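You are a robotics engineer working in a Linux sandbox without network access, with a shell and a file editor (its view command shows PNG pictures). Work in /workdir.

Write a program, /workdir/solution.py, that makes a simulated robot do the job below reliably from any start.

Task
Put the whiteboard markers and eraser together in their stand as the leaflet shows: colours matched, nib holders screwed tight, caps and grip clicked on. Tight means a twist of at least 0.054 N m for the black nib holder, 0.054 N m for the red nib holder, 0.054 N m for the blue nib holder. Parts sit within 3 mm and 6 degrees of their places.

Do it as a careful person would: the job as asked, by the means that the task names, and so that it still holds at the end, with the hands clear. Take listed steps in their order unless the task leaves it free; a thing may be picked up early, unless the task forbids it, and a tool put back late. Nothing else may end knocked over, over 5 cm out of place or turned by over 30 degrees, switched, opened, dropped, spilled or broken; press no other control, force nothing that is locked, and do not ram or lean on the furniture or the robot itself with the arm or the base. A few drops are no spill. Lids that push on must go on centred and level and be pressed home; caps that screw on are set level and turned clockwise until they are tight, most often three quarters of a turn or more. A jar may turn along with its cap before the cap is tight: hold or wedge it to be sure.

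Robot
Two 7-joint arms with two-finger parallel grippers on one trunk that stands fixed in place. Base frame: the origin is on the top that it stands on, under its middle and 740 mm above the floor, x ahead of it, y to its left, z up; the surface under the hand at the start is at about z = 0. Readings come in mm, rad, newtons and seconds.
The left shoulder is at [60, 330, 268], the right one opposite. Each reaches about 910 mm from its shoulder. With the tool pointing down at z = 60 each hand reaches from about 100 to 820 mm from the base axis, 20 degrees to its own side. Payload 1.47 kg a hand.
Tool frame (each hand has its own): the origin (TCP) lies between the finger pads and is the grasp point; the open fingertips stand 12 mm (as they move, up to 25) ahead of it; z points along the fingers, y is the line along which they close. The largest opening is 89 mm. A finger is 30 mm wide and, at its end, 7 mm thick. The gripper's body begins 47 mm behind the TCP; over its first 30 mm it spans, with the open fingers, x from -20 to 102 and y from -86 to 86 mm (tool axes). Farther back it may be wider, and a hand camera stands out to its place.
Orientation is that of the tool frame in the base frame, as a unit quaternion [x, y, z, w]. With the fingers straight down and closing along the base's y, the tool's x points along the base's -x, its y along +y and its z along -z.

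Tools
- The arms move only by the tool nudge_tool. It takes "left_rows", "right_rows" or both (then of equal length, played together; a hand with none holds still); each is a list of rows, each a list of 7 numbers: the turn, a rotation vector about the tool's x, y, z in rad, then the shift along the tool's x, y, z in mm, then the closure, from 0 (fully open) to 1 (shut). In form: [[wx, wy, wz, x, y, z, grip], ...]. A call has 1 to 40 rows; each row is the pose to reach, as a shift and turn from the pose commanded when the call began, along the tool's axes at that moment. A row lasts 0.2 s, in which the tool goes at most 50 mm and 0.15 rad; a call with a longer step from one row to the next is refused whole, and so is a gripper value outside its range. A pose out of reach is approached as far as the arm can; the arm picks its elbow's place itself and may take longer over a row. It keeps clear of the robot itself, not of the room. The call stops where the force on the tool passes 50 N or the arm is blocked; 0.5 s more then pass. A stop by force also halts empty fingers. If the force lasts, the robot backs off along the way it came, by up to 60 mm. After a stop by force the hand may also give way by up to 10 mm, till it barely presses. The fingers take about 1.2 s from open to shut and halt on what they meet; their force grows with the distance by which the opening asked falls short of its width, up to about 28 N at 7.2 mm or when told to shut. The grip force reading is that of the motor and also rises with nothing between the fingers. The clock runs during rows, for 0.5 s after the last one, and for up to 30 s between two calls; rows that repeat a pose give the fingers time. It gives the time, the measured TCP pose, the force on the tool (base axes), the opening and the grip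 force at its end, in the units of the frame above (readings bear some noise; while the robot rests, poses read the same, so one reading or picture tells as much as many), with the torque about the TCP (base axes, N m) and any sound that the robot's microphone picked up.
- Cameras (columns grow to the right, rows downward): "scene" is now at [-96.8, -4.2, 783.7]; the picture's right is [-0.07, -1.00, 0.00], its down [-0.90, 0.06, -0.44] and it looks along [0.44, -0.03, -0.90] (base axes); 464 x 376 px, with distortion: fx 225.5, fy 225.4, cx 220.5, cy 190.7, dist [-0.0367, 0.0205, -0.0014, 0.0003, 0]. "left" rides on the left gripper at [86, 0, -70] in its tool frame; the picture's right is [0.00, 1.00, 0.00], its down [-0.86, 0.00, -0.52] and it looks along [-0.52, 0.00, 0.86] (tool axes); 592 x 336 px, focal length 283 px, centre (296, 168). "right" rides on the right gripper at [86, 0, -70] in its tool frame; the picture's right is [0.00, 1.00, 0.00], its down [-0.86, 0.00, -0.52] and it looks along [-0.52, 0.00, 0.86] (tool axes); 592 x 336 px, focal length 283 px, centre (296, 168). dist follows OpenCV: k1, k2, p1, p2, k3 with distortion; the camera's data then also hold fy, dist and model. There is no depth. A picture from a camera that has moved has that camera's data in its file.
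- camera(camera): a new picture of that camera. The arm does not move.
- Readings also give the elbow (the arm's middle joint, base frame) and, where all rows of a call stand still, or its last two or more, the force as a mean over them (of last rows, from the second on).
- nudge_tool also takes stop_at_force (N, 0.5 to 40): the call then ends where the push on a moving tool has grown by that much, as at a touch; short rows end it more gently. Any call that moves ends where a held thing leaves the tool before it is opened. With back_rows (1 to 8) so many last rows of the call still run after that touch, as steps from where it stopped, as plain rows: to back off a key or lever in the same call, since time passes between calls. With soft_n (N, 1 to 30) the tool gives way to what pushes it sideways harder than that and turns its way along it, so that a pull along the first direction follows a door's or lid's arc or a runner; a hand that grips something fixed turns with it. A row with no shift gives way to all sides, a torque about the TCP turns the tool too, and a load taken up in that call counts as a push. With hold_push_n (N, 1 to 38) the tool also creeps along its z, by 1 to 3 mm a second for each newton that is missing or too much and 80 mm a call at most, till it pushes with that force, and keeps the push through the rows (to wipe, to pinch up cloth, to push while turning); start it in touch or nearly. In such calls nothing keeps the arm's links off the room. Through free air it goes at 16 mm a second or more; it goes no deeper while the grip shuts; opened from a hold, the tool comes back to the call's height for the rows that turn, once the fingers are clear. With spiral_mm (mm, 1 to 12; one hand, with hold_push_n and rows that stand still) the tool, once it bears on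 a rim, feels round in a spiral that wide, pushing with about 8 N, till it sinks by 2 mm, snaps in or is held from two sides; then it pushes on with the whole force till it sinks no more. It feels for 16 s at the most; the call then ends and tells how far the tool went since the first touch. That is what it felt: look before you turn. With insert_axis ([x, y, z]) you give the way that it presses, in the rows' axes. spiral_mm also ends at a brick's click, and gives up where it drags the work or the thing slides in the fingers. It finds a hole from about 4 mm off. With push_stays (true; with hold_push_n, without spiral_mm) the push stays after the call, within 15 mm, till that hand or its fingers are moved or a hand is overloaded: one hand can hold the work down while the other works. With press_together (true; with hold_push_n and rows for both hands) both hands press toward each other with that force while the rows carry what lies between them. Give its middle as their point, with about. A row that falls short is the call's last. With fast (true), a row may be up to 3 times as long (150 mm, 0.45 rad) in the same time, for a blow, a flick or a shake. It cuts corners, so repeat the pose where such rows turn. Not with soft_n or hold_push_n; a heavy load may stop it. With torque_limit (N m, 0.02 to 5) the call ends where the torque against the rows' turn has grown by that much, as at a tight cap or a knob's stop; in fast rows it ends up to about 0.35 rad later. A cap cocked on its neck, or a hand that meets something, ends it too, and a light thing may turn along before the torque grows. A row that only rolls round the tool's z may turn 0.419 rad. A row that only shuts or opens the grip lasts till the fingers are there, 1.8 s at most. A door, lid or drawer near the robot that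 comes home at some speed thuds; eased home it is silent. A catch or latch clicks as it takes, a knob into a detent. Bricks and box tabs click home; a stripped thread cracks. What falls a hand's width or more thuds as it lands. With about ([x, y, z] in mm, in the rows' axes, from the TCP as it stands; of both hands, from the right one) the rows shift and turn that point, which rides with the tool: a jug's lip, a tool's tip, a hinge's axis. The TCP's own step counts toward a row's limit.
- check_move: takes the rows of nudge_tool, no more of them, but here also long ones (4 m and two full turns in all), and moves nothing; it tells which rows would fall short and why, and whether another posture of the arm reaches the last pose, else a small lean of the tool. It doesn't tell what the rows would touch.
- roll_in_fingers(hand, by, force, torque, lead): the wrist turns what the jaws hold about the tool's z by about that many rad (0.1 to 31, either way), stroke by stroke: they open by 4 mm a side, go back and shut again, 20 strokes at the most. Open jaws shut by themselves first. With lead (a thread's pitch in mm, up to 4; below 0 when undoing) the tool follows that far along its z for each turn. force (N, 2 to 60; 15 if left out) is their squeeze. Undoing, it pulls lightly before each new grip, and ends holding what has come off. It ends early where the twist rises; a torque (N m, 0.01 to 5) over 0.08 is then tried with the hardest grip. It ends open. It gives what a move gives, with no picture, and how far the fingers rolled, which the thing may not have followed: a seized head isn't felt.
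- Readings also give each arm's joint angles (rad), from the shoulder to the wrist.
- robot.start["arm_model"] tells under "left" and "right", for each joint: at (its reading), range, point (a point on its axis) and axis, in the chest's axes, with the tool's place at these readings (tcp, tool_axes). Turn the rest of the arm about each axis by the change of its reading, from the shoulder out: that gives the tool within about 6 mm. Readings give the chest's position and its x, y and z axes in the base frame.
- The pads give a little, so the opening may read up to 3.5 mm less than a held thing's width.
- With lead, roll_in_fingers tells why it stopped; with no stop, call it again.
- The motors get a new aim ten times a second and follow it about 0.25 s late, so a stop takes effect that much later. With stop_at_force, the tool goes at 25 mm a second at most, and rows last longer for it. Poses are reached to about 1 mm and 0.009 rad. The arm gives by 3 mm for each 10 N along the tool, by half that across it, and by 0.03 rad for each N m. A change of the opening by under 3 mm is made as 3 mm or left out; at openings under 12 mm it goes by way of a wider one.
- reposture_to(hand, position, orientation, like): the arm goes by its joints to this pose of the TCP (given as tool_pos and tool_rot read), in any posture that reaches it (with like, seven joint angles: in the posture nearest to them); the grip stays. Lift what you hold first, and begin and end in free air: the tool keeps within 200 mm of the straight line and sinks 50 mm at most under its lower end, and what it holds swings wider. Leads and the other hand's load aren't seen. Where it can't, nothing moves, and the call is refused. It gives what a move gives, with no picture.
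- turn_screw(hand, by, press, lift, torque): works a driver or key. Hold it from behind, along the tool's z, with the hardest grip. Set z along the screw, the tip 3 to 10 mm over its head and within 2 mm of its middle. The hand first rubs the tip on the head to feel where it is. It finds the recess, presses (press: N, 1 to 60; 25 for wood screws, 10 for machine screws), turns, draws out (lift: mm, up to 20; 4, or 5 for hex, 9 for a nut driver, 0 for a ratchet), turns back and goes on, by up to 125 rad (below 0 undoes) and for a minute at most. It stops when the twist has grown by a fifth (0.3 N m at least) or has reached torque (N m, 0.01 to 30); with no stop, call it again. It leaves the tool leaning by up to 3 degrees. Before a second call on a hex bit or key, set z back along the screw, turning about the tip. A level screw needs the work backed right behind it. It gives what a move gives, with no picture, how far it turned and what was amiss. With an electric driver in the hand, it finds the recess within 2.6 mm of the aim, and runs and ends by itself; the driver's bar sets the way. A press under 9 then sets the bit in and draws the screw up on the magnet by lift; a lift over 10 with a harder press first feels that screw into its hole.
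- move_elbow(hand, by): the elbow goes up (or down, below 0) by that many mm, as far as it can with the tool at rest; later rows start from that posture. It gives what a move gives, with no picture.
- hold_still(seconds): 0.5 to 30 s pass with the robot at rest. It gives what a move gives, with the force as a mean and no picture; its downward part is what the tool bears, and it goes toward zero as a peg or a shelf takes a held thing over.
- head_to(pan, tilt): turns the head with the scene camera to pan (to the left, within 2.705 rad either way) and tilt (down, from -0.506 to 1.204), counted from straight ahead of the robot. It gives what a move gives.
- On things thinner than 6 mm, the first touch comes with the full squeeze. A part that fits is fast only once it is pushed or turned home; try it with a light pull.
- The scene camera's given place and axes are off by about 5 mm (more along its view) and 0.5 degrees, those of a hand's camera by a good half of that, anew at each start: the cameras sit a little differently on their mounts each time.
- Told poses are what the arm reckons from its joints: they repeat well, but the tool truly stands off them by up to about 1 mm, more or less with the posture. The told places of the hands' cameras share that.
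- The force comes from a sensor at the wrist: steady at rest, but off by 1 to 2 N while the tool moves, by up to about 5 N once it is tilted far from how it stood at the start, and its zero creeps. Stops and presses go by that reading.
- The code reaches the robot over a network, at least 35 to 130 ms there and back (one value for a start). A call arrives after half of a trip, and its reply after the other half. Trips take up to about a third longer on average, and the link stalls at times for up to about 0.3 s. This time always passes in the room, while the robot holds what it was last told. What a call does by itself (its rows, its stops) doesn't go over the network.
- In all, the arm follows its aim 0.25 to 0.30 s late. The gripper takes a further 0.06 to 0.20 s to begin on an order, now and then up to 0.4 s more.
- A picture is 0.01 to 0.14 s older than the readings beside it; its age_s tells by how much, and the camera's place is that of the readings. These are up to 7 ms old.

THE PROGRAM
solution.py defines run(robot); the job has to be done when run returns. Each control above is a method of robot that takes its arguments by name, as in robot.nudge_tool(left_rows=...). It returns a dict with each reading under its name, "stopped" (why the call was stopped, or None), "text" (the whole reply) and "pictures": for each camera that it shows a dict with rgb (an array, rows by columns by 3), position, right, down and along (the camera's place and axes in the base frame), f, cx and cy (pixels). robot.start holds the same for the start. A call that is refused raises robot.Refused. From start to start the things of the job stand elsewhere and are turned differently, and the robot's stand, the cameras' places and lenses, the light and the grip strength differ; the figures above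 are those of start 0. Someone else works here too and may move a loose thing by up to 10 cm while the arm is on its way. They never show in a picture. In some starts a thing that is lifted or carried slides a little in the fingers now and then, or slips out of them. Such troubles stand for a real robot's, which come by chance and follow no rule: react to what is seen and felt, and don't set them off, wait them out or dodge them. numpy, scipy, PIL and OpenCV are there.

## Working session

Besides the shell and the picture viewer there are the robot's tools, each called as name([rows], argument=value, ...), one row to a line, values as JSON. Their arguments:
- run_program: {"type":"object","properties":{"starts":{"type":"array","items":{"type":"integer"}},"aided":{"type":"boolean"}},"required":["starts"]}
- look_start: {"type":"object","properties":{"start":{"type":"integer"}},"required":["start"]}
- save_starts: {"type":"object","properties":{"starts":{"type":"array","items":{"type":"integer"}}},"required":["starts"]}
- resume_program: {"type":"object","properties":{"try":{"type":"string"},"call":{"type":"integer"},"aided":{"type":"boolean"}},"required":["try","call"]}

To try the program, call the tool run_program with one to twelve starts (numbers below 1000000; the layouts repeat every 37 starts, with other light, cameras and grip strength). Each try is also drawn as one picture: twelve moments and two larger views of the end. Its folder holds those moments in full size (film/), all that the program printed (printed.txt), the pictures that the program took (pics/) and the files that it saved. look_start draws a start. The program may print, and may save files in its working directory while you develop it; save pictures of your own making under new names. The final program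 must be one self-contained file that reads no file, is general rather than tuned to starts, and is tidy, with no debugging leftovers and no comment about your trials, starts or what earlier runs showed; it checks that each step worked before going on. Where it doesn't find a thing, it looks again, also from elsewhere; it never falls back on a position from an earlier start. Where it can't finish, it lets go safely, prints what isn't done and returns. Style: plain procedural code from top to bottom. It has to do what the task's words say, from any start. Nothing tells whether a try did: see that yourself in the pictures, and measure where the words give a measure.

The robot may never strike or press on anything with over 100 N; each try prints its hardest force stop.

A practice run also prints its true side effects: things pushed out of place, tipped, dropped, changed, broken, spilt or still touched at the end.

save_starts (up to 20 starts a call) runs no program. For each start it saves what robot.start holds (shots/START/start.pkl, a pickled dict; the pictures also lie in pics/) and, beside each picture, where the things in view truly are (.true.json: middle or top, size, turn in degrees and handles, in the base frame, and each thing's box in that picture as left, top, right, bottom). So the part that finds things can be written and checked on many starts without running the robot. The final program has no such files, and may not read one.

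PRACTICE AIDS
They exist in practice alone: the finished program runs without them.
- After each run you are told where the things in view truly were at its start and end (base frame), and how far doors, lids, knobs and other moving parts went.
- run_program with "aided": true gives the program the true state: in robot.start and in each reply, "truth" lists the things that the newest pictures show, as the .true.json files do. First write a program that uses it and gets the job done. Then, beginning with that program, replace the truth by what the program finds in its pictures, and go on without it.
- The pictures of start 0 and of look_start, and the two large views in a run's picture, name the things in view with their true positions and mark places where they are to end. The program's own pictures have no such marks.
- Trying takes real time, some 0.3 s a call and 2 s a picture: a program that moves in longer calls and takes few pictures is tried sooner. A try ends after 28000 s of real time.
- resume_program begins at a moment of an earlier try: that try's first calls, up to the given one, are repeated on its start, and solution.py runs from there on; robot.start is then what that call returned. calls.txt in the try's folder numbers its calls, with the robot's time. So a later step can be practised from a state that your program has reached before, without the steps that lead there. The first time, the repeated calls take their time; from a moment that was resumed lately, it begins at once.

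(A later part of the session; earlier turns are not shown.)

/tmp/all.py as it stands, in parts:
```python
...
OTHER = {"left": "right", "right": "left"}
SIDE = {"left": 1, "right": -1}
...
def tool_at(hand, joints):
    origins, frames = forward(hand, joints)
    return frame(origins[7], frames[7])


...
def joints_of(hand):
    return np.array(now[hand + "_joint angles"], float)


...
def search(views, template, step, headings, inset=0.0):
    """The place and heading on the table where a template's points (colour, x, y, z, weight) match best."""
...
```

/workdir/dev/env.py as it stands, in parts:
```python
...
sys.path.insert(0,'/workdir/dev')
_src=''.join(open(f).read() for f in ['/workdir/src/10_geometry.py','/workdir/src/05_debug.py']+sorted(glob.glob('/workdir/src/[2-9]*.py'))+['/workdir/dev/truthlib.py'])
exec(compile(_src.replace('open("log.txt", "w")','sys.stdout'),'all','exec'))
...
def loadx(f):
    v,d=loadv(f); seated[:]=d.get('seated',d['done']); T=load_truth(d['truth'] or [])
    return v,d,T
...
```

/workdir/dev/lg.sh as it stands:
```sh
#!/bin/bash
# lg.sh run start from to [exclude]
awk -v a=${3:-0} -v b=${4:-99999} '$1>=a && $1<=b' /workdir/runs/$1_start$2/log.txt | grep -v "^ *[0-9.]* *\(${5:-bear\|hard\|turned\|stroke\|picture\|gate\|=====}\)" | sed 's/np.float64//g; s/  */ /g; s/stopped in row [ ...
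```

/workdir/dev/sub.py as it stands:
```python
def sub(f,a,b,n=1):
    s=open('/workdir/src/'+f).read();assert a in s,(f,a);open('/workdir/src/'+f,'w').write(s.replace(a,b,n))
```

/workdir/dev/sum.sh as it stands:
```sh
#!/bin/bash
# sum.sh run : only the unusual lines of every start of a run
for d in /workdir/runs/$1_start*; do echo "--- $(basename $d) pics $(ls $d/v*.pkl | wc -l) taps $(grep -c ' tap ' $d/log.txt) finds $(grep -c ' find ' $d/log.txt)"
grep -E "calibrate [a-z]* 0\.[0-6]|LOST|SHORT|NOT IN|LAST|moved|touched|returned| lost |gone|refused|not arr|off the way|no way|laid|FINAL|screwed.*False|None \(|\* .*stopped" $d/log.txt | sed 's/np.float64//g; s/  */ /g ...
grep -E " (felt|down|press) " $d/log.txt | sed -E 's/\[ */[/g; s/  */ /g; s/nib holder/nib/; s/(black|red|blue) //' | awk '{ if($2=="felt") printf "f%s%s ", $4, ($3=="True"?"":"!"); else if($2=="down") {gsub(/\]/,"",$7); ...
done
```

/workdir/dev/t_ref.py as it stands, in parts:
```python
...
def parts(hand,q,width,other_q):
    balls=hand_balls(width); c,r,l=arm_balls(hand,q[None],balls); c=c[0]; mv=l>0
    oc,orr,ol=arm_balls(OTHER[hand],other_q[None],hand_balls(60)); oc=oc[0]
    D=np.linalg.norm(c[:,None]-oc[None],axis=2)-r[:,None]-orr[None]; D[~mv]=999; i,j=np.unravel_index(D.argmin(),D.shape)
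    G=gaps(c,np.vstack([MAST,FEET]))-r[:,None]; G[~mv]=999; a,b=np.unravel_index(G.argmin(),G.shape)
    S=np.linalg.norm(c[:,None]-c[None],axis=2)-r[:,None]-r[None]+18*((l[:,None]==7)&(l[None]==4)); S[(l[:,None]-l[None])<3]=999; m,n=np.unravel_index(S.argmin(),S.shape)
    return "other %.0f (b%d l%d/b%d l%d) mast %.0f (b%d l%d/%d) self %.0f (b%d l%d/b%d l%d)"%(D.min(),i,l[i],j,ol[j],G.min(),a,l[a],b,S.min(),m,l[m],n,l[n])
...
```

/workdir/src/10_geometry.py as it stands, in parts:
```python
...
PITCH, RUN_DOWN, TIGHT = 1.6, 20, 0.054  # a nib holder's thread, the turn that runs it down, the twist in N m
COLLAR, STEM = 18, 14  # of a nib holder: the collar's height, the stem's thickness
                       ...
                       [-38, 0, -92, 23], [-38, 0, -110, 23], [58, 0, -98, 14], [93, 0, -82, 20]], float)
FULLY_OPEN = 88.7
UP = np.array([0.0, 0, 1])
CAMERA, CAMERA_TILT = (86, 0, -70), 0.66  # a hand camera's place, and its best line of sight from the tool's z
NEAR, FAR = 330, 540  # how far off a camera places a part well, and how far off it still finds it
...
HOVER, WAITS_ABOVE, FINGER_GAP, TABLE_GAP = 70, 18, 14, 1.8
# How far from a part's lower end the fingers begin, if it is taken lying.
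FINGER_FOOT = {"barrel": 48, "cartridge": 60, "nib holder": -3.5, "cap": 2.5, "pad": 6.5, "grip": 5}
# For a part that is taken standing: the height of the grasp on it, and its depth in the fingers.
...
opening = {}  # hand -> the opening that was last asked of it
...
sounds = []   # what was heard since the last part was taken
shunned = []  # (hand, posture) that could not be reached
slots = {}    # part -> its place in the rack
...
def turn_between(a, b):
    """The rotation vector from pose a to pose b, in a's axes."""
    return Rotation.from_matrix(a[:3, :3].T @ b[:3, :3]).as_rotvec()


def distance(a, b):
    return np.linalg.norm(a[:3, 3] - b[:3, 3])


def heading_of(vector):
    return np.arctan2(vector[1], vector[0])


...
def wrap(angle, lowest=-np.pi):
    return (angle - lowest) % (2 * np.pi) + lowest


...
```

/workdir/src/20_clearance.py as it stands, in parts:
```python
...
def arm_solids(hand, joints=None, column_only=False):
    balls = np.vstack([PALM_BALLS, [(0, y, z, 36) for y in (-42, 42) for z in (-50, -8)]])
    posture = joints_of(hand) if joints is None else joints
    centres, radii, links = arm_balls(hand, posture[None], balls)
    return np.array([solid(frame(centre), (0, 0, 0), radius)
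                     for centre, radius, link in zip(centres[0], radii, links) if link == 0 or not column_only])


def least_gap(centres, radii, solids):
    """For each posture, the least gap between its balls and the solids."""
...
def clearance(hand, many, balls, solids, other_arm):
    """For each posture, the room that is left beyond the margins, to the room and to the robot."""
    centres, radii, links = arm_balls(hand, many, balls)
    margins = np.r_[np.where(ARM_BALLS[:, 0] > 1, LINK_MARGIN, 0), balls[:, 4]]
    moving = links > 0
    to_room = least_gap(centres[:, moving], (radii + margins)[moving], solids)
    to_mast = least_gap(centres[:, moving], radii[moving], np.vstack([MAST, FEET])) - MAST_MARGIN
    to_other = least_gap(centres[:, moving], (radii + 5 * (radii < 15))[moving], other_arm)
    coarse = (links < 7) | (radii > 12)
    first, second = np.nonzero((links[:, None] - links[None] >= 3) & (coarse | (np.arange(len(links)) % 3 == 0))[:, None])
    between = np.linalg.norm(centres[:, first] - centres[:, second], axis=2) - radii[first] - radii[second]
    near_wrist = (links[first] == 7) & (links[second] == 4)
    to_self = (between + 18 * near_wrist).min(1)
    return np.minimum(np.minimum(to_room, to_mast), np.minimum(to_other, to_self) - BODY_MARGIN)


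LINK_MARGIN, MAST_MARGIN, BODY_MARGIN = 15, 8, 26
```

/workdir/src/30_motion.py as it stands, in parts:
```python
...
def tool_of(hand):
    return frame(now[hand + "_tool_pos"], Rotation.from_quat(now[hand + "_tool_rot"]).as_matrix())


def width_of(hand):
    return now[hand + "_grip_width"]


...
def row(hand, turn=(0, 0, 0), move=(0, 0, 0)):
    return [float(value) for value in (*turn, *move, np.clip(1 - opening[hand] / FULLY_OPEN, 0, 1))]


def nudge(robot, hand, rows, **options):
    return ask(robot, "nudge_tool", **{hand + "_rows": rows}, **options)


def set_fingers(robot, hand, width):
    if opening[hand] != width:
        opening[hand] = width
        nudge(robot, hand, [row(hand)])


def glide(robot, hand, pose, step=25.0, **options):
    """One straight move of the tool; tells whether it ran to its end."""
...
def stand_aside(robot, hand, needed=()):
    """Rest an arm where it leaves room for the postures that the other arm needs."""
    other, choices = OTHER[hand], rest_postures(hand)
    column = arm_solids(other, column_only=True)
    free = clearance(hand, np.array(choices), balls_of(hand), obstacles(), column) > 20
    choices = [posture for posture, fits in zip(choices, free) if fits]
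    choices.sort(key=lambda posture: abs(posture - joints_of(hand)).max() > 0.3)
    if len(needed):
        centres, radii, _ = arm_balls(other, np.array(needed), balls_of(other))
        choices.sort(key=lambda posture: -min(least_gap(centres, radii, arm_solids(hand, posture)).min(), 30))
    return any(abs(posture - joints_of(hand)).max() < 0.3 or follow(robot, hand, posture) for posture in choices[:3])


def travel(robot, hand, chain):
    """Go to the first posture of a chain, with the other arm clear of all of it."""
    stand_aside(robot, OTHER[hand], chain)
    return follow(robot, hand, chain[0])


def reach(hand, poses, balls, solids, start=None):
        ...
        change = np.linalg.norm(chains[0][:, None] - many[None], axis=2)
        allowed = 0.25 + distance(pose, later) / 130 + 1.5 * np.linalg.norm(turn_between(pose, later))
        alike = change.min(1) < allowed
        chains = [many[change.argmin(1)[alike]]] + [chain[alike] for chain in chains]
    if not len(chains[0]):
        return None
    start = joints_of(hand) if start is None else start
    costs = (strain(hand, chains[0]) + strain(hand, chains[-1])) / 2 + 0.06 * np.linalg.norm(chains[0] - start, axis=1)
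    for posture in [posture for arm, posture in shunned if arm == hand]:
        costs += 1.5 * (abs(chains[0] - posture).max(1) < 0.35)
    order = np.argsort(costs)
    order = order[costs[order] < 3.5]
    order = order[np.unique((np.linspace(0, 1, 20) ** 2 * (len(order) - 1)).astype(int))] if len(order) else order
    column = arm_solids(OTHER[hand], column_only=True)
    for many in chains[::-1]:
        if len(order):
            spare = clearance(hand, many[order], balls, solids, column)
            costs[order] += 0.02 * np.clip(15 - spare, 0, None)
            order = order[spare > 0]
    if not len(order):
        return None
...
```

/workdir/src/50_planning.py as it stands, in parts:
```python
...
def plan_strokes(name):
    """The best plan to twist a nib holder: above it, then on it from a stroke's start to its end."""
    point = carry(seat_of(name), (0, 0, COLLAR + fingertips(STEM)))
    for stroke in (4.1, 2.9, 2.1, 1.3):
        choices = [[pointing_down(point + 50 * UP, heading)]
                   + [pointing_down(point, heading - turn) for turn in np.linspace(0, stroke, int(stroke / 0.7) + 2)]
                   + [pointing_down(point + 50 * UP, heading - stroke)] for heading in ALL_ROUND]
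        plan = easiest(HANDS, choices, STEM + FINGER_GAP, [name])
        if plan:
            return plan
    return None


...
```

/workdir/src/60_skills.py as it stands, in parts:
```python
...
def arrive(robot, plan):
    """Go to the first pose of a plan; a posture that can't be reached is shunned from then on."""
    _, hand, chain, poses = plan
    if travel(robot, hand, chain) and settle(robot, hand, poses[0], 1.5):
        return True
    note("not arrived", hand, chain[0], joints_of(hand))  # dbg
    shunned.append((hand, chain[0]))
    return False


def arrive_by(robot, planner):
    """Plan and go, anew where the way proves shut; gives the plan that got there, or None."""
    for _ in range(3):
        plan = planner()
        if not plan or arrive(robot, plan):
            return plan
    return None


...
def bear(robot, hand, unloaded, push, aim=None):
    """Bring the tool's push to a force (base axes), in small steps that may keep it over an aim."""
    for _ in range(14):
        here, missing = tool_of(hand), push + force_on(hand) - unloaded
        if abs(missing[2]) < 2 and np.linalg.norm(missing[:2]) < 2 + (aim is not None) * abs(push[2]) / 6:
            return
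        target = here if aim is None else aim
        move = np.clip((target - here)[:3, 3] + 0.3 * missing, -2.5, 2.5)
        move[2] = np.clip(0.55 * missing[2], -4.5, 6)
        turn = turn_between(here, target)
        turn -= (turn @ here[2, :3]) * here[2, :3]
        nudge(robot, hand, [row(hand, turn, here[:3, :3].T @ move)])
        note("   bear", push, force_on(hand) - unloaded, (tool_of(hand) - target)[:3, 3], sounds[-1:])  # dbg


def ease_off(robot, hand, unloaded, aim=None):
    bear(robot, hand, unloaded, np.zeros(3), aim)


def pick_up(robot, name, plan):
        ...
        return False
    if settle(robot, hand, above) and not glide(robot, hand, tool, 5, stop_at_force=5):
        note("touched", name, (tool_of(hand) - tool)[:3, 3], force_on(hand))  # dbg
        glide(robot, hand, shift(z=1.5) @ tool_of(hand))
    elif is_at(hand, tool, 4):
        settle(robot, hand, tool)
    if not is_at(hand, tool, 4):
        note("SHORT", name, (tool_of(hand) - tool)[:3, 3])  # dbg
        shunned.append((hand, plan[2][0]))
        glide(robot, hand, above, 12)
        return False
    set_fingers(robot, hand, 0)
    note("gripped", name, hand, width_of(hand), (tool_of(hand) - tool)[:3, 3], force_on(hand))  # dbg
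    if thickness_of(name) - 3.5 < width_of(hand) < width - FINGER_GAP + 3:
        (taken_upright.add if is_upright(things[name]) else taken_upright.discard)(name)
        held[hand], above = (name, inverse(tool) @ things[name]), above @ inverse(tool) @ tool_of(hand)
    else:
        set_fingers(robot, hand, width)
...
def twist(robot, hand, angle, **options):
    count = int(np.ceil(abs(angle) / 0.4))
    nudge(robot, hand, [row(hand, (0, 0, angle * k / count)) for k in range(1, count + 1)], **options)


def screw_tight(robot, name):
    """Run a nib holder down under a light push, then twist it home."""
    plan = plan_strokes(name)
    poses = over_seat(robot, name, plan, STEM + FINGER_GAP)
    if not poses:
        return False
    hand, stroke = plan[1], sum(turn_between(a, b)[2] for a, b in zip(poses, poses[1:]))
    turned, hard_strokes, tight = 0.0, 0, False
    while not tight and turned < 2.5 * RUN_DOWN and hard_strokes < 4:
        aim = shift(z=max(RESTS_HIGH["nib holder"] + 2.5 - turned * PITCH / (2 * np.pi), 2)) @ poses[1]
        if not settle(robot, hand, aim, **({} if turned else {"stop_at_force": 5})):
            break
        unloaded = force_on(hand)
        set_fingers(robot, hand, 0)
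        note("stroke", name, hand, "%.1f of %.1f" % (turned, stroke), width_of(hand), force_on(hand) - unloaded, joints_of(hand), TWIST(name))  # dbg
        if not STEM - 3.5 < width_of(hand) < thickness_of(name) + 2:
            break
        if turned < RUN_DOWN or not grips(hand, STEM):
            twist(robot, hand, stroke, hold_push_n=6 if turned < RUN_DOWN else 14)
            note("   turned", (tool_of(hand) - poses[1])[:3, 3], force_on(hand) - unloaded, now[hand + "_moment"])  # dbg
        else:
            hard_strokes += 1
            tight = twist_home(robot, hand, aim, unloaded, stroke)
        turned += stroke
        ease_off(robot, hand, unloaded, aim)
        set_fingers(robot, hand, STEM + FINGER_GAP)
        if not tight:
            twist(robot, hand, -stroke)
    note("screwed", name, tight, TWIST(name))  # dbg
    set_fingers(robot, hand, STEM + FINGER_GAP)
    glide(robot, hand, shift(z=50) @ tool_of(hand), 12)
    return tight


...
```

```bash
cd /workdir; for s in 30 34 1 8 13 17; do echo "== $s"; grep "stroke" runs/028_start$s/log.txt | awk '{k=$3 $6 $9; if(k!=p || $7=="20.5" || $7=="20.3") print; p=k}' | sed 's/  */ /g; s/nib holder//; s/barrel/b/; s/holder/h/; s/[(),'"'"']//g; s/\.0\b//g' | cut -c1-150; done
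```

```text
== 30
 471.1 stroke black  right 0 of 4.1 13.9 [-0.1 0.2 0.3] [ 0.4 0.99 1.65 2.15 -1.03 1.33 -1.44] [b 97 [8 94] 0 h 147 [93 137] 0]
 525.6 stroke black  right 20.5 of 4.1 13.9 [-0.1 -0.1 0. ] [ 0.38 0.85 1.59 2.17 -0.94 1.21 -1.48] [b -13 [8 94] 0 h 55 [88 132] 0]
 763.3 stroke red  right 0 of 4.1 14.4 [0. 0.1 0.1] [ 0.71 0.19 0.96 2.18 -0.21 0.86 -1.86] [b -59 [8 94] 0 h -17 [93 137] 1]
 815.2 stroke red  right 20.5 of 4.1 14.4 [-0.1 0. 0.1] [ 0.73 0.2 0.94 2.19 -0.21 0.84 -1.86] [b -171 [8 94] 0 h -112 [88 132] 0]
 934.1 stroke blue  right 0 of 4.1 14.4 [-0.2 -0.1 0. ] [ 0.63 0.3 0.96 2.08 -0.32 0.91 -1.64] [b 157 [8 94] 0 h -23 [93 137] 0]
 997.4 stroke blue  right 20.5 of 4.1 14.4 [0.3 0. 0.3] [ 0.4 1.63 1.9 1.98 -1.5 1.89 -1.03] [b 121 [8 94] 0 h -96 [91 135] 0]
1433 stroke blue  left 0 of 4.1 13.9 [-0.1 -0.1 0. ] [ 2.37 -1.63 -0.84 3.02 -0.85 1.72 2.52] [b 124 [8 94] 1 h -40 [90 134] 1]
1483.3 stroke blue  left 20.5 of 4.1 13.9 [-0.1 -0.1 -0.1] [ 1.17 -1.24 0.34 3.1 0.34 1.28 1.43] [b 36 [8 94] 1 h -130 [88 133] 1]
== 34
 397.1 stroke black  left 0 of 4.1 14.4 [-0.2 -0.5 0.2] [ 1.65 0.83 -0.54 1.18 0.42 1.23 2.67] [b -73 [8 94] 0 h -42 [93 137] 0]
 450.1 stroke black  left 20.5 of 4.1 14.4 [ 0.4 -0.3 -0.1] [ 1.46 0.77 -0.23 1.22 0.18 1.17 2.79] [b 173 [8 94] 0 h -136 [88 132] 0]
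 563.3 stroke red  left 0 of 4.1 14.4 [0.1 0. 0.1] [ 1.1 0.55 0.27 1.58 -0.17 1.04 1.16] [b -131 [8 94] 1 h 118 [93 137] 1]
 644.2 stroke red  left 20.5 of 4.1 14.4 [0.2 0.1 0. ] [ 1.1 0.55 0.27 1.58 -0.16 1.03 1.16] [b 180 [8 94] 0 h -133 [90 134] 0]
 815.7 stroke red  left 20.5 of 4.1 14.1 [-0.4 -0.2 0. ] [ 1.54 0.56 -0.28 1.57 0.17 1.03 3.06] [b 170 [8 94] 0 h 74 [88 132] 0]
 970.2 stroke blue  left 0 of 4.1 14.1 [ 0.2 0.2 -0.1] [ 1.02 0.36 0.34 1.87 -0.14 0.94 1.95] [b -32 [8 94] 0 h 19 [93 137] 0]
1022.6 stroke blue  left 20.5 of 4.1 14.4 [-0.1 0. 0.3] [ 1.09 0.36 0.26 1.87 -0.12 0.93 1.93] [b -146 [8 94] 1 h -76 [88 132] 1]
== 1
 430 stroke black  left 0 of 2.9 14.4 [ 0.1 -0.1 0.1] [ 1.14 1.03 0.58 0.83 -0.5 1.39 2.34] [b 139 [8 94] 0 h -52 [93 137] 1]
 489.8 stroke black  left 0 of 1.3 14.4 [ 0.1 -0.1 -0.1] [ 1.14 1.03 0.58 0.83 -0.5 1.38 2.08] [b 97 [8 94] 1 h 3 [90 134] 1]
 810.7 stroke red  left 0 of 2.1 14.4 [ 0. 0. -0.2] [ 1.54 0.69 -0.25 1.34 0.17 1.14 2.58] [b 134 [8 94] 0 h 4 [93 137] 0]
1011.2 stroke blue  left 0 of 2.9 14.4 [ 0. -0.1 0. ] [ 1.68 0.49 -0.37 1.69 0.21 1. 2.54] [b 179 [8 94] 0 h 25 [93 137] 0]
1081.3 stroke blue  left 20.3 of 2.9 14.4 [-0.1 0.1 0. ] [ 1.37 0.47 -0. 1.68 -0. 0.99 2.68] [b 97 [8 94] 0 h -57 [88 132] 1]
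== 8
 400.5 stroke black  right 0 of 2.9 14.4 [ 0.1 -0.1 -0.1] [ 0.66 0.36 -0.39 1.87 0.16 0.94 -0.32] [b -140 [8 94] 0 h -97 [93 137] 0]
 465.9 stroke black  right 20.3 of 2.9 14.4 [-0.1 -0.1 0.2] [ 0.3 0.35 0. 1.87 0. 0.92 -0.21] [b 126 [8 94] 0 h -178 [88 132] 0]
 560.7 stroke red  right 0 of 4.1 14.4 [-0.1 0. -0.1] [-0.23 0.2 0.59 2.11 -0.14 0.88 -1.92] [b -129 [8 94] 1 h -92 [93 137] 1]
 613.1 stroke red  right 20.5 of 4.1 14.4 [-0.2 0. 0. ] [ 0.01 0.18 0.33 2.12 -0.08 0.85 -1.96] [b 119 [8 94] 1 h 175 [88 132] 1]
 772.1 stroke blue  right 0 of 4.1 14 [-0.1 -0.1 0.1] [-1.17 0.53 1.61 2.29 -0.65 0.99 -1.77] [b 62 [8 94] 1 h -88 [92 137] 1]
 825.4 stroke blue  right 20.5 of 4.1 14.4 [ 0.3 0.2 -0.2] [-0.03 0. 0.38 2.33 0.01 0.81 -2.25] [b -51 [8 94] 1 h 178 [88 133] 1]
== 13
 371.7 stroke black  right 0 of 4.1 14.3 [-0.1 0.1 0.2] [ 0.42 -0.61 -0.59 2.78 -0.41 0.93 -1.92] [b -139 [8 94] 0 h -121 [93 137] 0]
 421.6 stroke black  right 20.5 of 4.1 14.3 [0. 0. 0.2] [ 0.36 -0.57 -0.53 2.79 -0.36 0.89 -1.96] [b 109 [8 94] 0 h 145 [88 132] 0]
 514.2 stroke red  right 0 of 4.1 13.9 [0. 0.1 0.3] [ 0.39 -0.62 -0.36 2.83 -0.26 0.91 -1.57] [b -96 [8 94] 0 h 116 [93 137] 0]
 562.5 stroke red  right 20.5 of 4.1 14.3 [-0.1 0. 0. ] [ 0.4 -0.6 -0.37 2.84 -0.27 0.89 -1.57] [b 152 [8 94] 0 h 21 [88 132] 0]
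 739.5 stroke blue  left 0 of 4.1 14.3 [-0.1 -0.1 0.2] [ 1.32 0.7 -0.25 1.32 0.17 1.14 1.85] [b -137 [8 94] 0 h 104 [93 137] 0]
 794.8 stroke blue  left 20.5 of 4.1 13.9 [ 0.4 -0.2 -0.1] [ 1.19 0.69 -0.06 1.33 0.04 1.12 1.92] [b 109 [8 94] 0 h 12 [88 132] 0]
== 17
 364.4 stroke black  left 0 of 4.1 14.5 [-0.1 0. 0.2] [ 0.67 0.32 0.58 1.96 -0.22 0.93 1.89] [b -116 [8 94] 0 h -14 [93 137] 0]
 420.4 stroke black  left 20.5 of 4.1 14.5 [0. 0. 0.1] [ 0.9 0.29 0.34 1.98 -0.13 0.89 1.82] [b 130 [8 94] 0 h -109 [88 132] 0]
 567.8 stroke red  left 0 of 4.1 14.5 [-0.1 -0.2 0.2] [ 0.31 0.18 0.87 2.17 -0.18 0.86 1.8 ] [b -117 [8 94] 1 h -14 [93 137] 1]
 620 stroke red  left 20.5 of 4.1 14.5 [0. 0.1 0. ] [ 0.62 0.15 0.55 2.17 -0.1 0.84 1.75] [b 125 [8 94] 1 h -110 [88 133] 1]
 878.2 stroke blue  right 0 of 4.1 14.5 [ 0.1 -0.1 0.1] [ 0.51 -0.3 0.46 2.6 0.18 0.83 -2.05] [b -106 [8 94] 1 h 145 [93 137] 1]
 929.3 stroke blue  right 20.5 of 4.1 14.5 [0.1 0. 0. ] [ 0.81 -0.27 0.15 2.61 0.06 0.79 -1.96] [b 142 [8 94] 0 h 51 [88 132] 0]
```

```bash
cd /workdir; cat > dev/t_screw.py <<'E'
import sys,re,glob
for run in sys.argv[1:]:
  for d in sorted(glob.glob(f'/workdir/runs/{run}*')):
    out=[]; rel0=None
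    for line in open(d+'/log.txt'):
        w=line.split()
        if len(w)<2 or w[1] not in('hard','stroke','screwed'): continue
        b=re.search(r"'barrel', (-?[\d.]+)",line); h=re.search(r"'holder', (-?[\d.]+), \[([\d.]+)",line)
        rel=(float(b[1])-float(h[1])) if b and h else None
        if w[1]=='stroke': rel0=rel; out=out if out and out[-1]=='|' else out+['|']
        elif w[1]=='hard':
            m=re.findall(r'\[([^\]]*)\]',line)[2].split(','); slack=float(line.split('] ')[3].split()[0])
            out.append('%s/%.0f'%('%.0f'%((rel-rel0+90)%360-90) if rel is not None and rel0 is not None else '?',100*(float(m[2])-slack)))
        else:
            print(d[-11:],w[2],w[5],h and h[2],' '.join(out[-14:]),'end','%.0f'%((rel-rel0+90)%360-90) if rel is not None and rel0 is not None else '?'); out=[]
E
python3 dev/t_screw.py 028 026 025 | cut -c1-150
```

```text
/028_start1 black False 90.0 | end 151
/028_start1 black True 88.0 | 17/3 17/7 17/7 18/6 | -1/2 0/9 -1/9 end -1
/028_start1 red True 88.0 | 13/4 12/5 13/9 13/5 13/10 end 12
/028_start1 blue True 88.0 | 0/6 -1/9 -1/9 end -1
028_start13 black True 88.0 | 16/6 19/6 19/7 19/9 19/12 end 18
028_start13 red True 88.0 | 15/3 17/13 17/15 end 17
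028_start13 blue True 88.0 | 17/7 22/7 22/6 22/8 22/9 end 22
028_start17 black True 88.0 | 16/4 20/7 20/7 20/9 20/10 end 20
028_start17 red True 88.0 | 17/4 22/7 22/0 22/8 22/11 end 23
028_start17 blue True 88.0 | 16/1 17/10 17/12 end 17
028_start30 black True 88.0 | 16/5 18/8 18/8 end 18
028_start30 red True 88.0 | 16/3 18/11 18/10 end 19
028_start30 blue False 90.0 | 19/3 37/3 55/3 73/3 77/3 77/3 77/3 77/3 77/3 77/2 77/2 77/2 77/2 end 76
028_start30 blue True 88.0 | 13/5 14/5 14/5 14/5 14/7 14/10 14/6 13/8 end 13
028_start34 black True 88.0 | 16/5 19/7 20/8 19/9 end 20
028_start34 red False 90.0 | 18/1 36/1 53/2 71/1 90/3 108/5 114/5 115/6 115/5 116/4 116/4 116/4 116/4 end -51
028_start34 red True 88.0 | 14/2 14/7 15/7 15/8 15/9 end 14
028_start34 blue True 88.0 | 16/3 20/6 19/5 19/8 20/12 end 19
/028_start8 black True 88.0 | 13/8 13/12 13/7 13/7 13/9 end 12
/028_start8 red True 88.0 | 17/4 19/5 19/6 18/10 19/12 end 18
/028_start8 blue True 88.0 | 15/2 19/7 18/8 18/10 end 19
026_start13 black True 88.0 | 16/4 17/6 17/7 17/8 17/11 end 16
026_start13 red True 88.0 | 16/8 16/9 16/8 end 16
026_start13 blue True 88.0 | 15/5 19/9 19/9 end 18
026_start16 black True 88.0 | 16/3 17/9 18/7 18/11 end 18
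026_start16 red True 88.0 | 16/6 19/8 19/19 end 18
026_start16 blue True 88.0 | 0/6 0/6 0/8 0/8 end -1
/026_start3 black True 88.0 | 17/6 19/10 19/9 end 19
/026_start3 red True 88.0 | 17/5 19/6 19/10 20/17 end 19
/026_start3 blue True 88.0 | 15/8 19/13 19/10 end 19
/025_start0 black True 88.0 | 17/5 19/12 19/12 end 18
/025_start0 red True 88.0 | 17/6 17/9 16/9 end 16
/025_start0 blue True 88.0 | 16/2 21/8 21/8 end 21
/025_start2 black True 88.0 | 16/5 20/8 20/7 19/3 19/13 end 19
/025_start2 red True 88.0 | 16/3 20/6 21/9 20/8 end 21
/025_start2 blue True 88.0 | 16/3 18/7 18/8 19/10 end 18
```

```bash
cd /workdir; python3 - <<'E'
exec(open('/workdir/dev/t_ref.py').read().split("for run in")[0])
import re
for run,t,hand,q,stuck in(('028_start34',563,'left',[1.1,0.55,0.27,1.58,-0.17,1.04,1.16],2.13),('028_start30',934,'right',[0.63,0.3,0.96,2.08,-0.32,0.91,-1.64],1.35)):
    p=[int(l.split()[2]) for l in open(f'/workdir/runs/{run}/log.txt') if ' picture ' in l and float(l.split()[0])<t][-1]
    v,d,T=loadx(f'/workdir/runs/{run}/v{p:03d}.pkl'); q=np.array(q); print(run,tool_at(hand,q)[:3,3],joints_of(OTHER[hand]))
    for a in np.arange(0,4.2,0.35):
        qq=q.copy(); qq[6]-=a*SIDE[hand]; print('%.2f'%a,parts(hand,qq,28,joints_of(OTHER[hand])),'<<<' if abs(a-stuck)<.18 else '')
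E
```

```text
028_start34 [ 213.22 -252.12  134.57] [-2.5   0.1  -0.1   1.55  0.01  1.35  2.32]
0.00 other 74 (b32 l7/b6 l1) mast 138 (b37 l7/7) self 94 (b31 l7/b23 l4) 
0.35 other 69 (b52 l7/b3 l0) mast 137 (b37 l7/7) self 94 (b31 l7/b23 l4) 
0.70 other 60 (b52 l7/b3 l0) mast 139 (b37 l7/7) self 95 (b31 l7/b23 l4) 
1.05 other 60 (b52 l7/b3 l0) mast 139 (b40 l7/7) self 97 (b31 l7/b23 l4) 
1.40 other 52 (b36 l7/b6 l1) mast 137 (b40 l7/7) self 100 (b31 l7/b23 l4) 
1.75 other 32 (b36 l7/b6 l1) mast 138 (b40 l7/7) self 101 (b34 l7/b23 l4) 
2.10 other 27 (b36 l7/b6 l1) mast 141 (b40 l7/7) self 100 (b32 l7/b23 l4) <<<
2.45 other 18 (b36 l7/b4 l0) mast 145 (b56 l7/7) self 97 (b32 l7/b23 l4) 
2.80 other 25 (b36 l7/b4 l0) mast 140 (b56 l7/7) self 95 (b32 l7/b23 l4) 
3.15 other 50 (b36 l7/b4 l0) mast 138 (b56 l7/7) self 94 (b32 l7/b23 l4) 
3.50 other 69 (b68 l7/b3 l0) mast 137 (b56 l7/7) self 94 (b32 l7/b23 l4) 
3.85 other 60 (b68 l7/b3 l0) mast 139 (b56 l7/7) self 96 (b32 l7/b23 l4) 
4.20 other 60 (b68 l7/b3 l0) mast 139 (b53 l7/7) self 98 (b32 l7/b23 l4) 
028_start30 [ 77.37 161.95 140.28] [-1.58  0.1  -0.02  1.55  0.01  1.35 -2.44]
0.00 other 56 (b52 l7/b3 l0) mast 98 (b36 l7/0) self 95 (b31 l7/b23 l4) 
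0.35 other 58 (b52 l7/b3 l0) mast 96 (b68 l7/3) self 97 (b31 l7/b23 l4) 
0.70 other 68 (b52 l7/b3 l0) mast 99 (b68 l7/3) self 100 (b31 l7/b23 l4) 
1.05 other 42 (b36 l7/b4 l0) mast 104 (b68 l7/0) self 101 (b34 l7/b23 l4) 
1.40 other 19 (b36 l7/b4 l0) mast 114 (b68 l7/0) self 100 (b32 l7/b23 l4) <<<
1.75 other 15 (b36 l7/b4 l0) mast 119 (b24 l5/0) self 97 (b32 l7/b23 l4) 
2.10 other 26 (b36 l7/b6 l1) mast 115 (b33 l7/0) self 95 (b32 l7/b23 l4) 
2.45 other 33 (b36 l7/b6 l1) mast 113 (b33 l7/0) self 94 (b32 l7/b23 l4) 
2.80 other 56 (b36 l7/b6 l1) mast 110 (b52 l7/3) self 94 (b32 l7/b23 l4) 
3.15 other 56 (b68 l7/b3 l0) mast 100 (b52 l7/3) self 95 (b32 l7/b23 l4) 
3.50 other 58 (b68 l7/b3 l0) mast 96 (b52 l7/3) self 97 (b32 l7/b23 l4) 
3.85 other 68 (b68 l7/b3 l0) mast 100 (b52 l7/3) self 100 (b32 l7/b23 l4) 
4.20 other 71 (b34 l7/b5 l0) mast 104 (b52 l7/0) self 103 (b32 l7/b23 l4) 
```

```bash
cd /workdir; W=220 dev/lg.sh 028 13 0 30 'gate\|noted\|follow\|shade' | head -20; N=0 dev/sum.sh 028
```

```text
 0.0 calibrate left 0.84 [-2. 0.24 0.14]
 0.0 calibrate right 0.92 [-1.3 -2.92 -1.87]
 0.0 leaflet 0.85
 0.0 find 2 stand spot [325. 0. 10.] doubt 1807
 5.3 picture 1 left
 5.3 search stand 0.71 [ 328. -248.] [array([0.99, 1. , 0.71])]
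 5.3 search rack 0.99 [180. -64.] [array([0.84, 0.94, 1. ])]
 5.3 find 8 black nib holder spot [325. 25. 10.] doubt 1742
 7.8 picture 2 left
 7.8 find 8 black nib holder spot [475. 150. 10.] doubt 1596
 13.7 picture 3 left
 13.7 find 8 black nib holder spot [450. -25. 10.] doubt 1396
   (+1)
 19.4 *  (left hand): the arm was blocked (arm near the other arm) []
 19.4 not arrived left [ 0.6 0.11 0.78 1.86 -0.29 0.89 0.56] [ 0.69 0.11 0.68 1.85 -0.27 0.89 0.54]
 19.4 find 8 black nib holder spot [ 375. -100. 10.] doubt 1387
 24.3 picture 4 left
 24.3 find 6 black nib holder spot [ 100. -125. 10.] doubt 1302
 27.5 picture 5 left
 27.5 find 4 red nib holder spot [ 475. -100. 10.] doubt 1238
--- 028_start1 pics 93 taps 85 finds 10
bar28 bar24 bar-0 bar27 bar23 bar-0 bar28 bar28 bar27 bar5 car-0 car-0 car0 f-0.1 nib-0 f1.1 nib0 f0.9 nib-0 cap1 P1 cap-2 cap-2 P1 f-0.1 pad5 pad0 f-0.2 gri-0 P1 
--- 028_start13 pics 62 taps 50 finds 22
bar28 bar24 bar-0 bar27 bar24 bar0 bar28 bar24 bar-0 car-0 car-0 car70 car0 f0.8 nib1 nib-1 f0.5 nib1 nib-0 f-0.9 nib-0 cap-2 P1 cap-2 P0 cap-2 P1 f4.9 pad4 pad0 f0.3 gri2 gri-0 P0 
--- 028_start17 pics 67 taps 36 finds 19
bar24 bar-0 bar0 bar0 car0 car-0 car-0 f-0.4 nib-1 f0.2 nib-0 f-2.0 nib-0 f0.5 nib-1 cap-2 P1 cap-1 P1 cap-3 P1 f0.1 pad5 pad0 f-0.3 gri-0 P1 
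--- 028_start30 pics 61 taps 40 finds 12
bar27 bar24 bar-0 bar1 bar27 bar-1 car-1 car65 car0 car0 f3.3 nib0 f0.4 nib-0 f3.0 nib2 nib0 cap-0 P1 cap-1 P1 cap-3 P1 f0.3 pad5 pad0 f-0.6 gri-0 P1 
--- 028_start34 pics 58 taps 34 finds 6
bar28 bar-1 bar11 bar28 bar-0 car-0 car66 car0 car-0 f2.0 nib-0 f0.2 nib0 f-0.4 nib1 cap1 P1 cap17 cap-0 P1 cap-2 P1 f4.1 pad-0 f0.9 gri2 gri-0 P1 
--- 028_start8 pics 52 taps 75 finds 6
bar28 bar24 bar0 bar28 bar0 bar27 bar0 car70 car-0 car-1 car67 car0 f4.1 nib1 nib-0 f1.8 nib-0 f4.4 nib7 nib1 nib-0 cap3 P1 cap1 P1 cap2 P1 f3.5 pad5 pad-0 f0.5 gri2 gri0 P1 
```

```bash
cd /workdir; python3 - <<'E'
exec(open('/workdir/dev/sub.py').read())
sub('60_skills.py','''        turn = turn_between(here, target)
        turn -= (turn @ here[2, :3]) * here[2, :3]
        nudge(robot, hand, [row(hand, turn, here[:3, :3].T @ move)])
''','''        nudge(robot, hand, [row(hand, np.cross(here[:3, 2], target[:3, 2]) @ here[:3, :3], move @ here[:3, :3])])
''')
sub('60_skills.py','''    shunned.append((hand, chain[0]))
    return False''','''    shunned.append(plan)
    return False''')
sub('60_skills.py','''"""Go to the first pose of a plan; a posture that can't be reached is shunned from then on."""''','''"""Go to the first pose of a plan; where that fails, the plan is shunned from then on."""''')
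sub('60_skills.py','''        shunned.append((hand, plan[2][0]))
        glide(robot, hand, above, 12)''','''        shunned.append(plan)
        glide(robot, hand, above, 12)''')
sub('60_skills.py','''            shunned.append((hand, plan[2][0]))''','''            shunned.append(plan)''')
sub('10_geometry.py','''shunned = []  # (hand, posture) that could not be reached''','''shunned = []  # the plans that the arms could not carry out''')
sub('30_motion.py','''    for posture in [posture for arm, posture in shunned if arm == hand]:
        costs += 1.5 * (abs(chains[0] - posture).max(1) < 0.35)
    order = np.argsort(costs)
    order = order[costs[order] < 3.5]
''','''    order = np.flatnonzero(costs < 3.5)
    for _, arm, chain, way in shunned:
        if distance(way[0], poses[0]) < 80:
            costs += 0.6 * (np.linalg.norm(turn_between(way[0], poses[0])) < 0.1)
            costs += 1.0 * (arm == hand) * (abs(chains[0] - chain[0]).max(1) < 0.35)
    order = order[np.argsort(costs[order])]
''')
sub('30_motion.py','''    if opening[hand] != width:
        opening[hand] = width
        nudge(robot, hand, [row(hand)])
''','''    for _ in range(3):
        if opening[hand] == width and width_of(hand) > width - 4:
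            return
        opening[hand] = width
        nudge(robot, hand, [row(hand)])
''')
sub('30_motion.py','''    stand_aside(robot, OTHER[hand], chain)
    return follow''','''    if not stand_aside(robot, OTHER[hand], chain):
        stand_aside(robot, hand)
        stand_aside(robot, OTHER[hand], chain)
    return follow''')
sub('30_motion.py','arm_solids(hand, posture)).min(), 30))','arm_solids(hand, posture)).min(), 40))')
sub('20_clearance.py','''    to_other = least_gap(centres[:, moving], (radii + 5 * (radii < 15))[moving], other_arm)
    coarse = (links < 7) | (radii > 12)
''','''    coarse, radii = (links < 7) | (radii > 12), radii + 6 * (radii < 15)
    to_other = least_gap(centres[:, moving], radii[moving], other_arm)
''')
sub('20_clearance.py','''

LINK_MARGIN, MAST_MARGIN, BODY_MARGIN = 15, 8, 26
''','')
sub('10_geometry.py','''FULLY_OPEN = 88.7
''','''FULLY_OPEN = 88.7
LINK_MARGIN, MAST_MARGIN, BODY_MARGIN = 15, 12, 26  # kept to the things, to the mast and to the arms
''')
sub('10_geometry.py','"nib holder": -3.5,','"nib holder": -2,')
sub('50_planning.py','int(stroke / 0.7) + 2','int(stroke / 0.45) + 2')
sub('60_skills.py','''    while not tight and turned < 2.5 * RUN_DOWN and hard_strokes < 4:''','''    while not tight and stroke > 0.6 and turned < 2.5 * RUN_DOWN and hard_strokes < 4:''')
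sub('60_skills.py','''        turned += stroke
        ease_off(robot, hand, unloaded, aim)
        set_fingers(robot, hand, STEM + FINGER_GAP)
        if not tight:
            twist(robot, hand, -stroke)
''','''        made = wrap(heading_of(aim[:2, 0]) - heading_of(tool_of(hand)[:2, 0]), -0.5)
        turned, stroke = turned + made, stroke if made > stroke - 0.2 else made - 0.3
        ease_off(robot, hand, unloaded, aim)
        set_fingers(robot, hand, STEM + FINGER_GAP)
        if not tight:
            twist(robot, hand, -made)
    if not tight:
        shunned.append(plan)
''')
sub('60_skills.py','''    count = int(np.ceil(abs(angle) / 0.4))''','''    count = int(abs(angle) / 0.4) + 1''')
E
tail -5 src/20_clearance.py; cat dev/t_plan.py; dev/build.sh
```

```text
    near_wrist = (links[first] == 7) & (links[second] == 4)
    to_self = (between + 18 * near_wrist).min(1)
    return np.minimum(np.minimum(to_room, to_mast), np.minimum(to_other, to_self) - BODY_MARGIN)


exec(open('/workdir/dev/env.py').read())
R=pickle.load(open('/workdir/dev/rooms.pkl','rb'))
ORDER=[c+' '+k for k in PROFILE for c in COLOURS]+['pad','grip']
def setup(s):
    st=start(s);things.update(load_truth(layout(s).values()));things.setdefault('leaflet',R[s][0]);room.update(R[s][1])
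    if 'rack' not in things:
        b=things['black barrel'];things['rack']=shift(z=-5)@b@shift(0,28)
    racked[:]=ORDER[:6]
    for h in HANDS: now[h+'_joint angles']=rest_postures(h)[0];opening[h]=88
if __name__=='__main__':
  for s in eval(sys.argv[1]):
    setup(s);out=[];t=time.time()
    for n in ORDER:
        if n not in things: things[n]=seat_of(n);continue
        p=plan_pick(n)
        if p:
            if p[0]>3: out.append('%s:%s%.1f/%.1f'%(n,p[1][0],CHOICE[0][0],CHOICE[0][1]+CHOICE[0][2]))
        else:
            p=plan_pick(n,False);c=CHOICE[0]
            if p:
                held[p[1]]=n,inverse(p[3][1])@things.pop(n);t1=time.time();q=plan_laying(p[1]);held.clear()
                out.append('*%s(move %s %.1f %.1f -> %s %.0fs)'%(n,p[1][0],c[0],c[1],q and round(q[0],1),time.time()-t1))
            else: out.append('**%s(NOPICK)'%n)
        things[n]=seat_of(n)
        if kind_of(n)=='nib holder':
            p=plan_strokes(n)
            if not p or len(p[3])<9: out.append('[NOSCREW %s]'%bool(p))
        if kind_of(n) in('cap','grip'):
            p=plan_press(n)
            if not p or p[3][0][2,2]>-.99: out.append('[NOPRESS %s]'%bool(p))
    print(s,' '.join(out),'%.0fs'%(time.time()-t),flush=True)
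1963 solution.py
```

```bash
cd /workdir; nproc; (for r in "range(0,37,4)" "range(1,37,4)" "range(2,37,4)" "range(3,37,4)"; do OMP_NUM_THREADS=1 python3 dev/t_plan.py "$r" > "/tmp/plan_$r.txt" 2>&1 & done; wait); cat /tmp/plan_range*.txt | sort -n | cut -c1-250
```

```text
2
0 *blue nib holder(move r 0.0 0.6 -> 1.6 9s) 54s
1 *black nib holder(move l 0.0 0.6 -> 1.7 8s) [NOSCREW True] *red nib holder(move l 0.6 0.7 -> 2.0 6s) [NOSCREW True] *black cap(move r 0.3 0.6 -> 1.6 4s) *red cap(move l 0.8 0.8 -> 1.7 5s) *blue cap(move l 0.3 0.8 -> 1.6 4s) 95s
2  47s
3 [NOSCREW True] *red nib holder(move l 0.0 0.5 -> 1.6 6s) *black cap(move r 0.0 0.6 -> 1.5 3s) 69s
4  42s
5 blue nib holder:l0.6/2.8 44s
6 *black nib holder(move l 0.3 0.5 -> 1.6 4s) red cap:l2.0/1.2 45s
7 *red nib holder(move l 0.0 0.4 -> 1.7 6s) 62s
8 *blue nib holder(move l 0.0 0.7 -> 1.5 5s) black cap:r0.6/3.9 46s
9 red cap:r0.6/3.1 50s
10 *blue nib holder(move l 0.0 0.5 -> 1.6 4s) 50s
11 grip:l0.5/3.0 45s
12  52s
13 *blue nib holder(move l 0.0 1.1 -> 1.7 7s) *red cap(move l 0.3 0.7 -> 1.6 4s) *blue cap(move r 0.9 1.0 -> 1.9 7s) 64s
14 *black cap(move r 0.0 0.5 -> 1.5 5s) 46s
15 *black nib holder(move r 0.0 0.6 -> 1.6 5s) *blue cap(move l 0.3 0.6 -> 1.6 5s) 61s
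16  37s
17 *red nib holder(move l 0.3 0.8 -> 1.7 5s) *blue nib holder(move l 1.5 0.6 -> 1.8 7s) 67s
18  44s
19 black cap:l1.0/2.6 38s
20 *red cap(move r 0.3 0.7 -> 1.8 6s) 53s
21  59s
22  63s
23 blue nib holder:r0.8/2.8 black cap:r0.6/3.2 45s
24 pad:r0.0/3.8 52s
25  64s
26 *blue cap(move r 0.7 0.5 -> 1.7 5s) 52s
27 *red nib holder(move l 0.0 0.5 -> 2.1 11s) 70s
28 *red nib holder(move l 0.0 0.5 -> 1.7 8s) 65s
29  49s
30 pad:r0.5/3.0 71s
31  44s
32  57s
33 grip:r2.6/1.3 32s
34 *blue nib holder(move r 0.8 0.5 -> 1.5 5s) black cap:r1.0/2.3 *red cap(move r 2.4 1.1 -> 1.8 3s) 82s
35 *red nib holder(move r 4.5 1.3 -> 1.8 5s) *red cap(move r 0.3 0.5 -> 1.5 2s) 65s
36 red nib holder:r0.2/3.1 red cap:r1.0/2.6 46s
```

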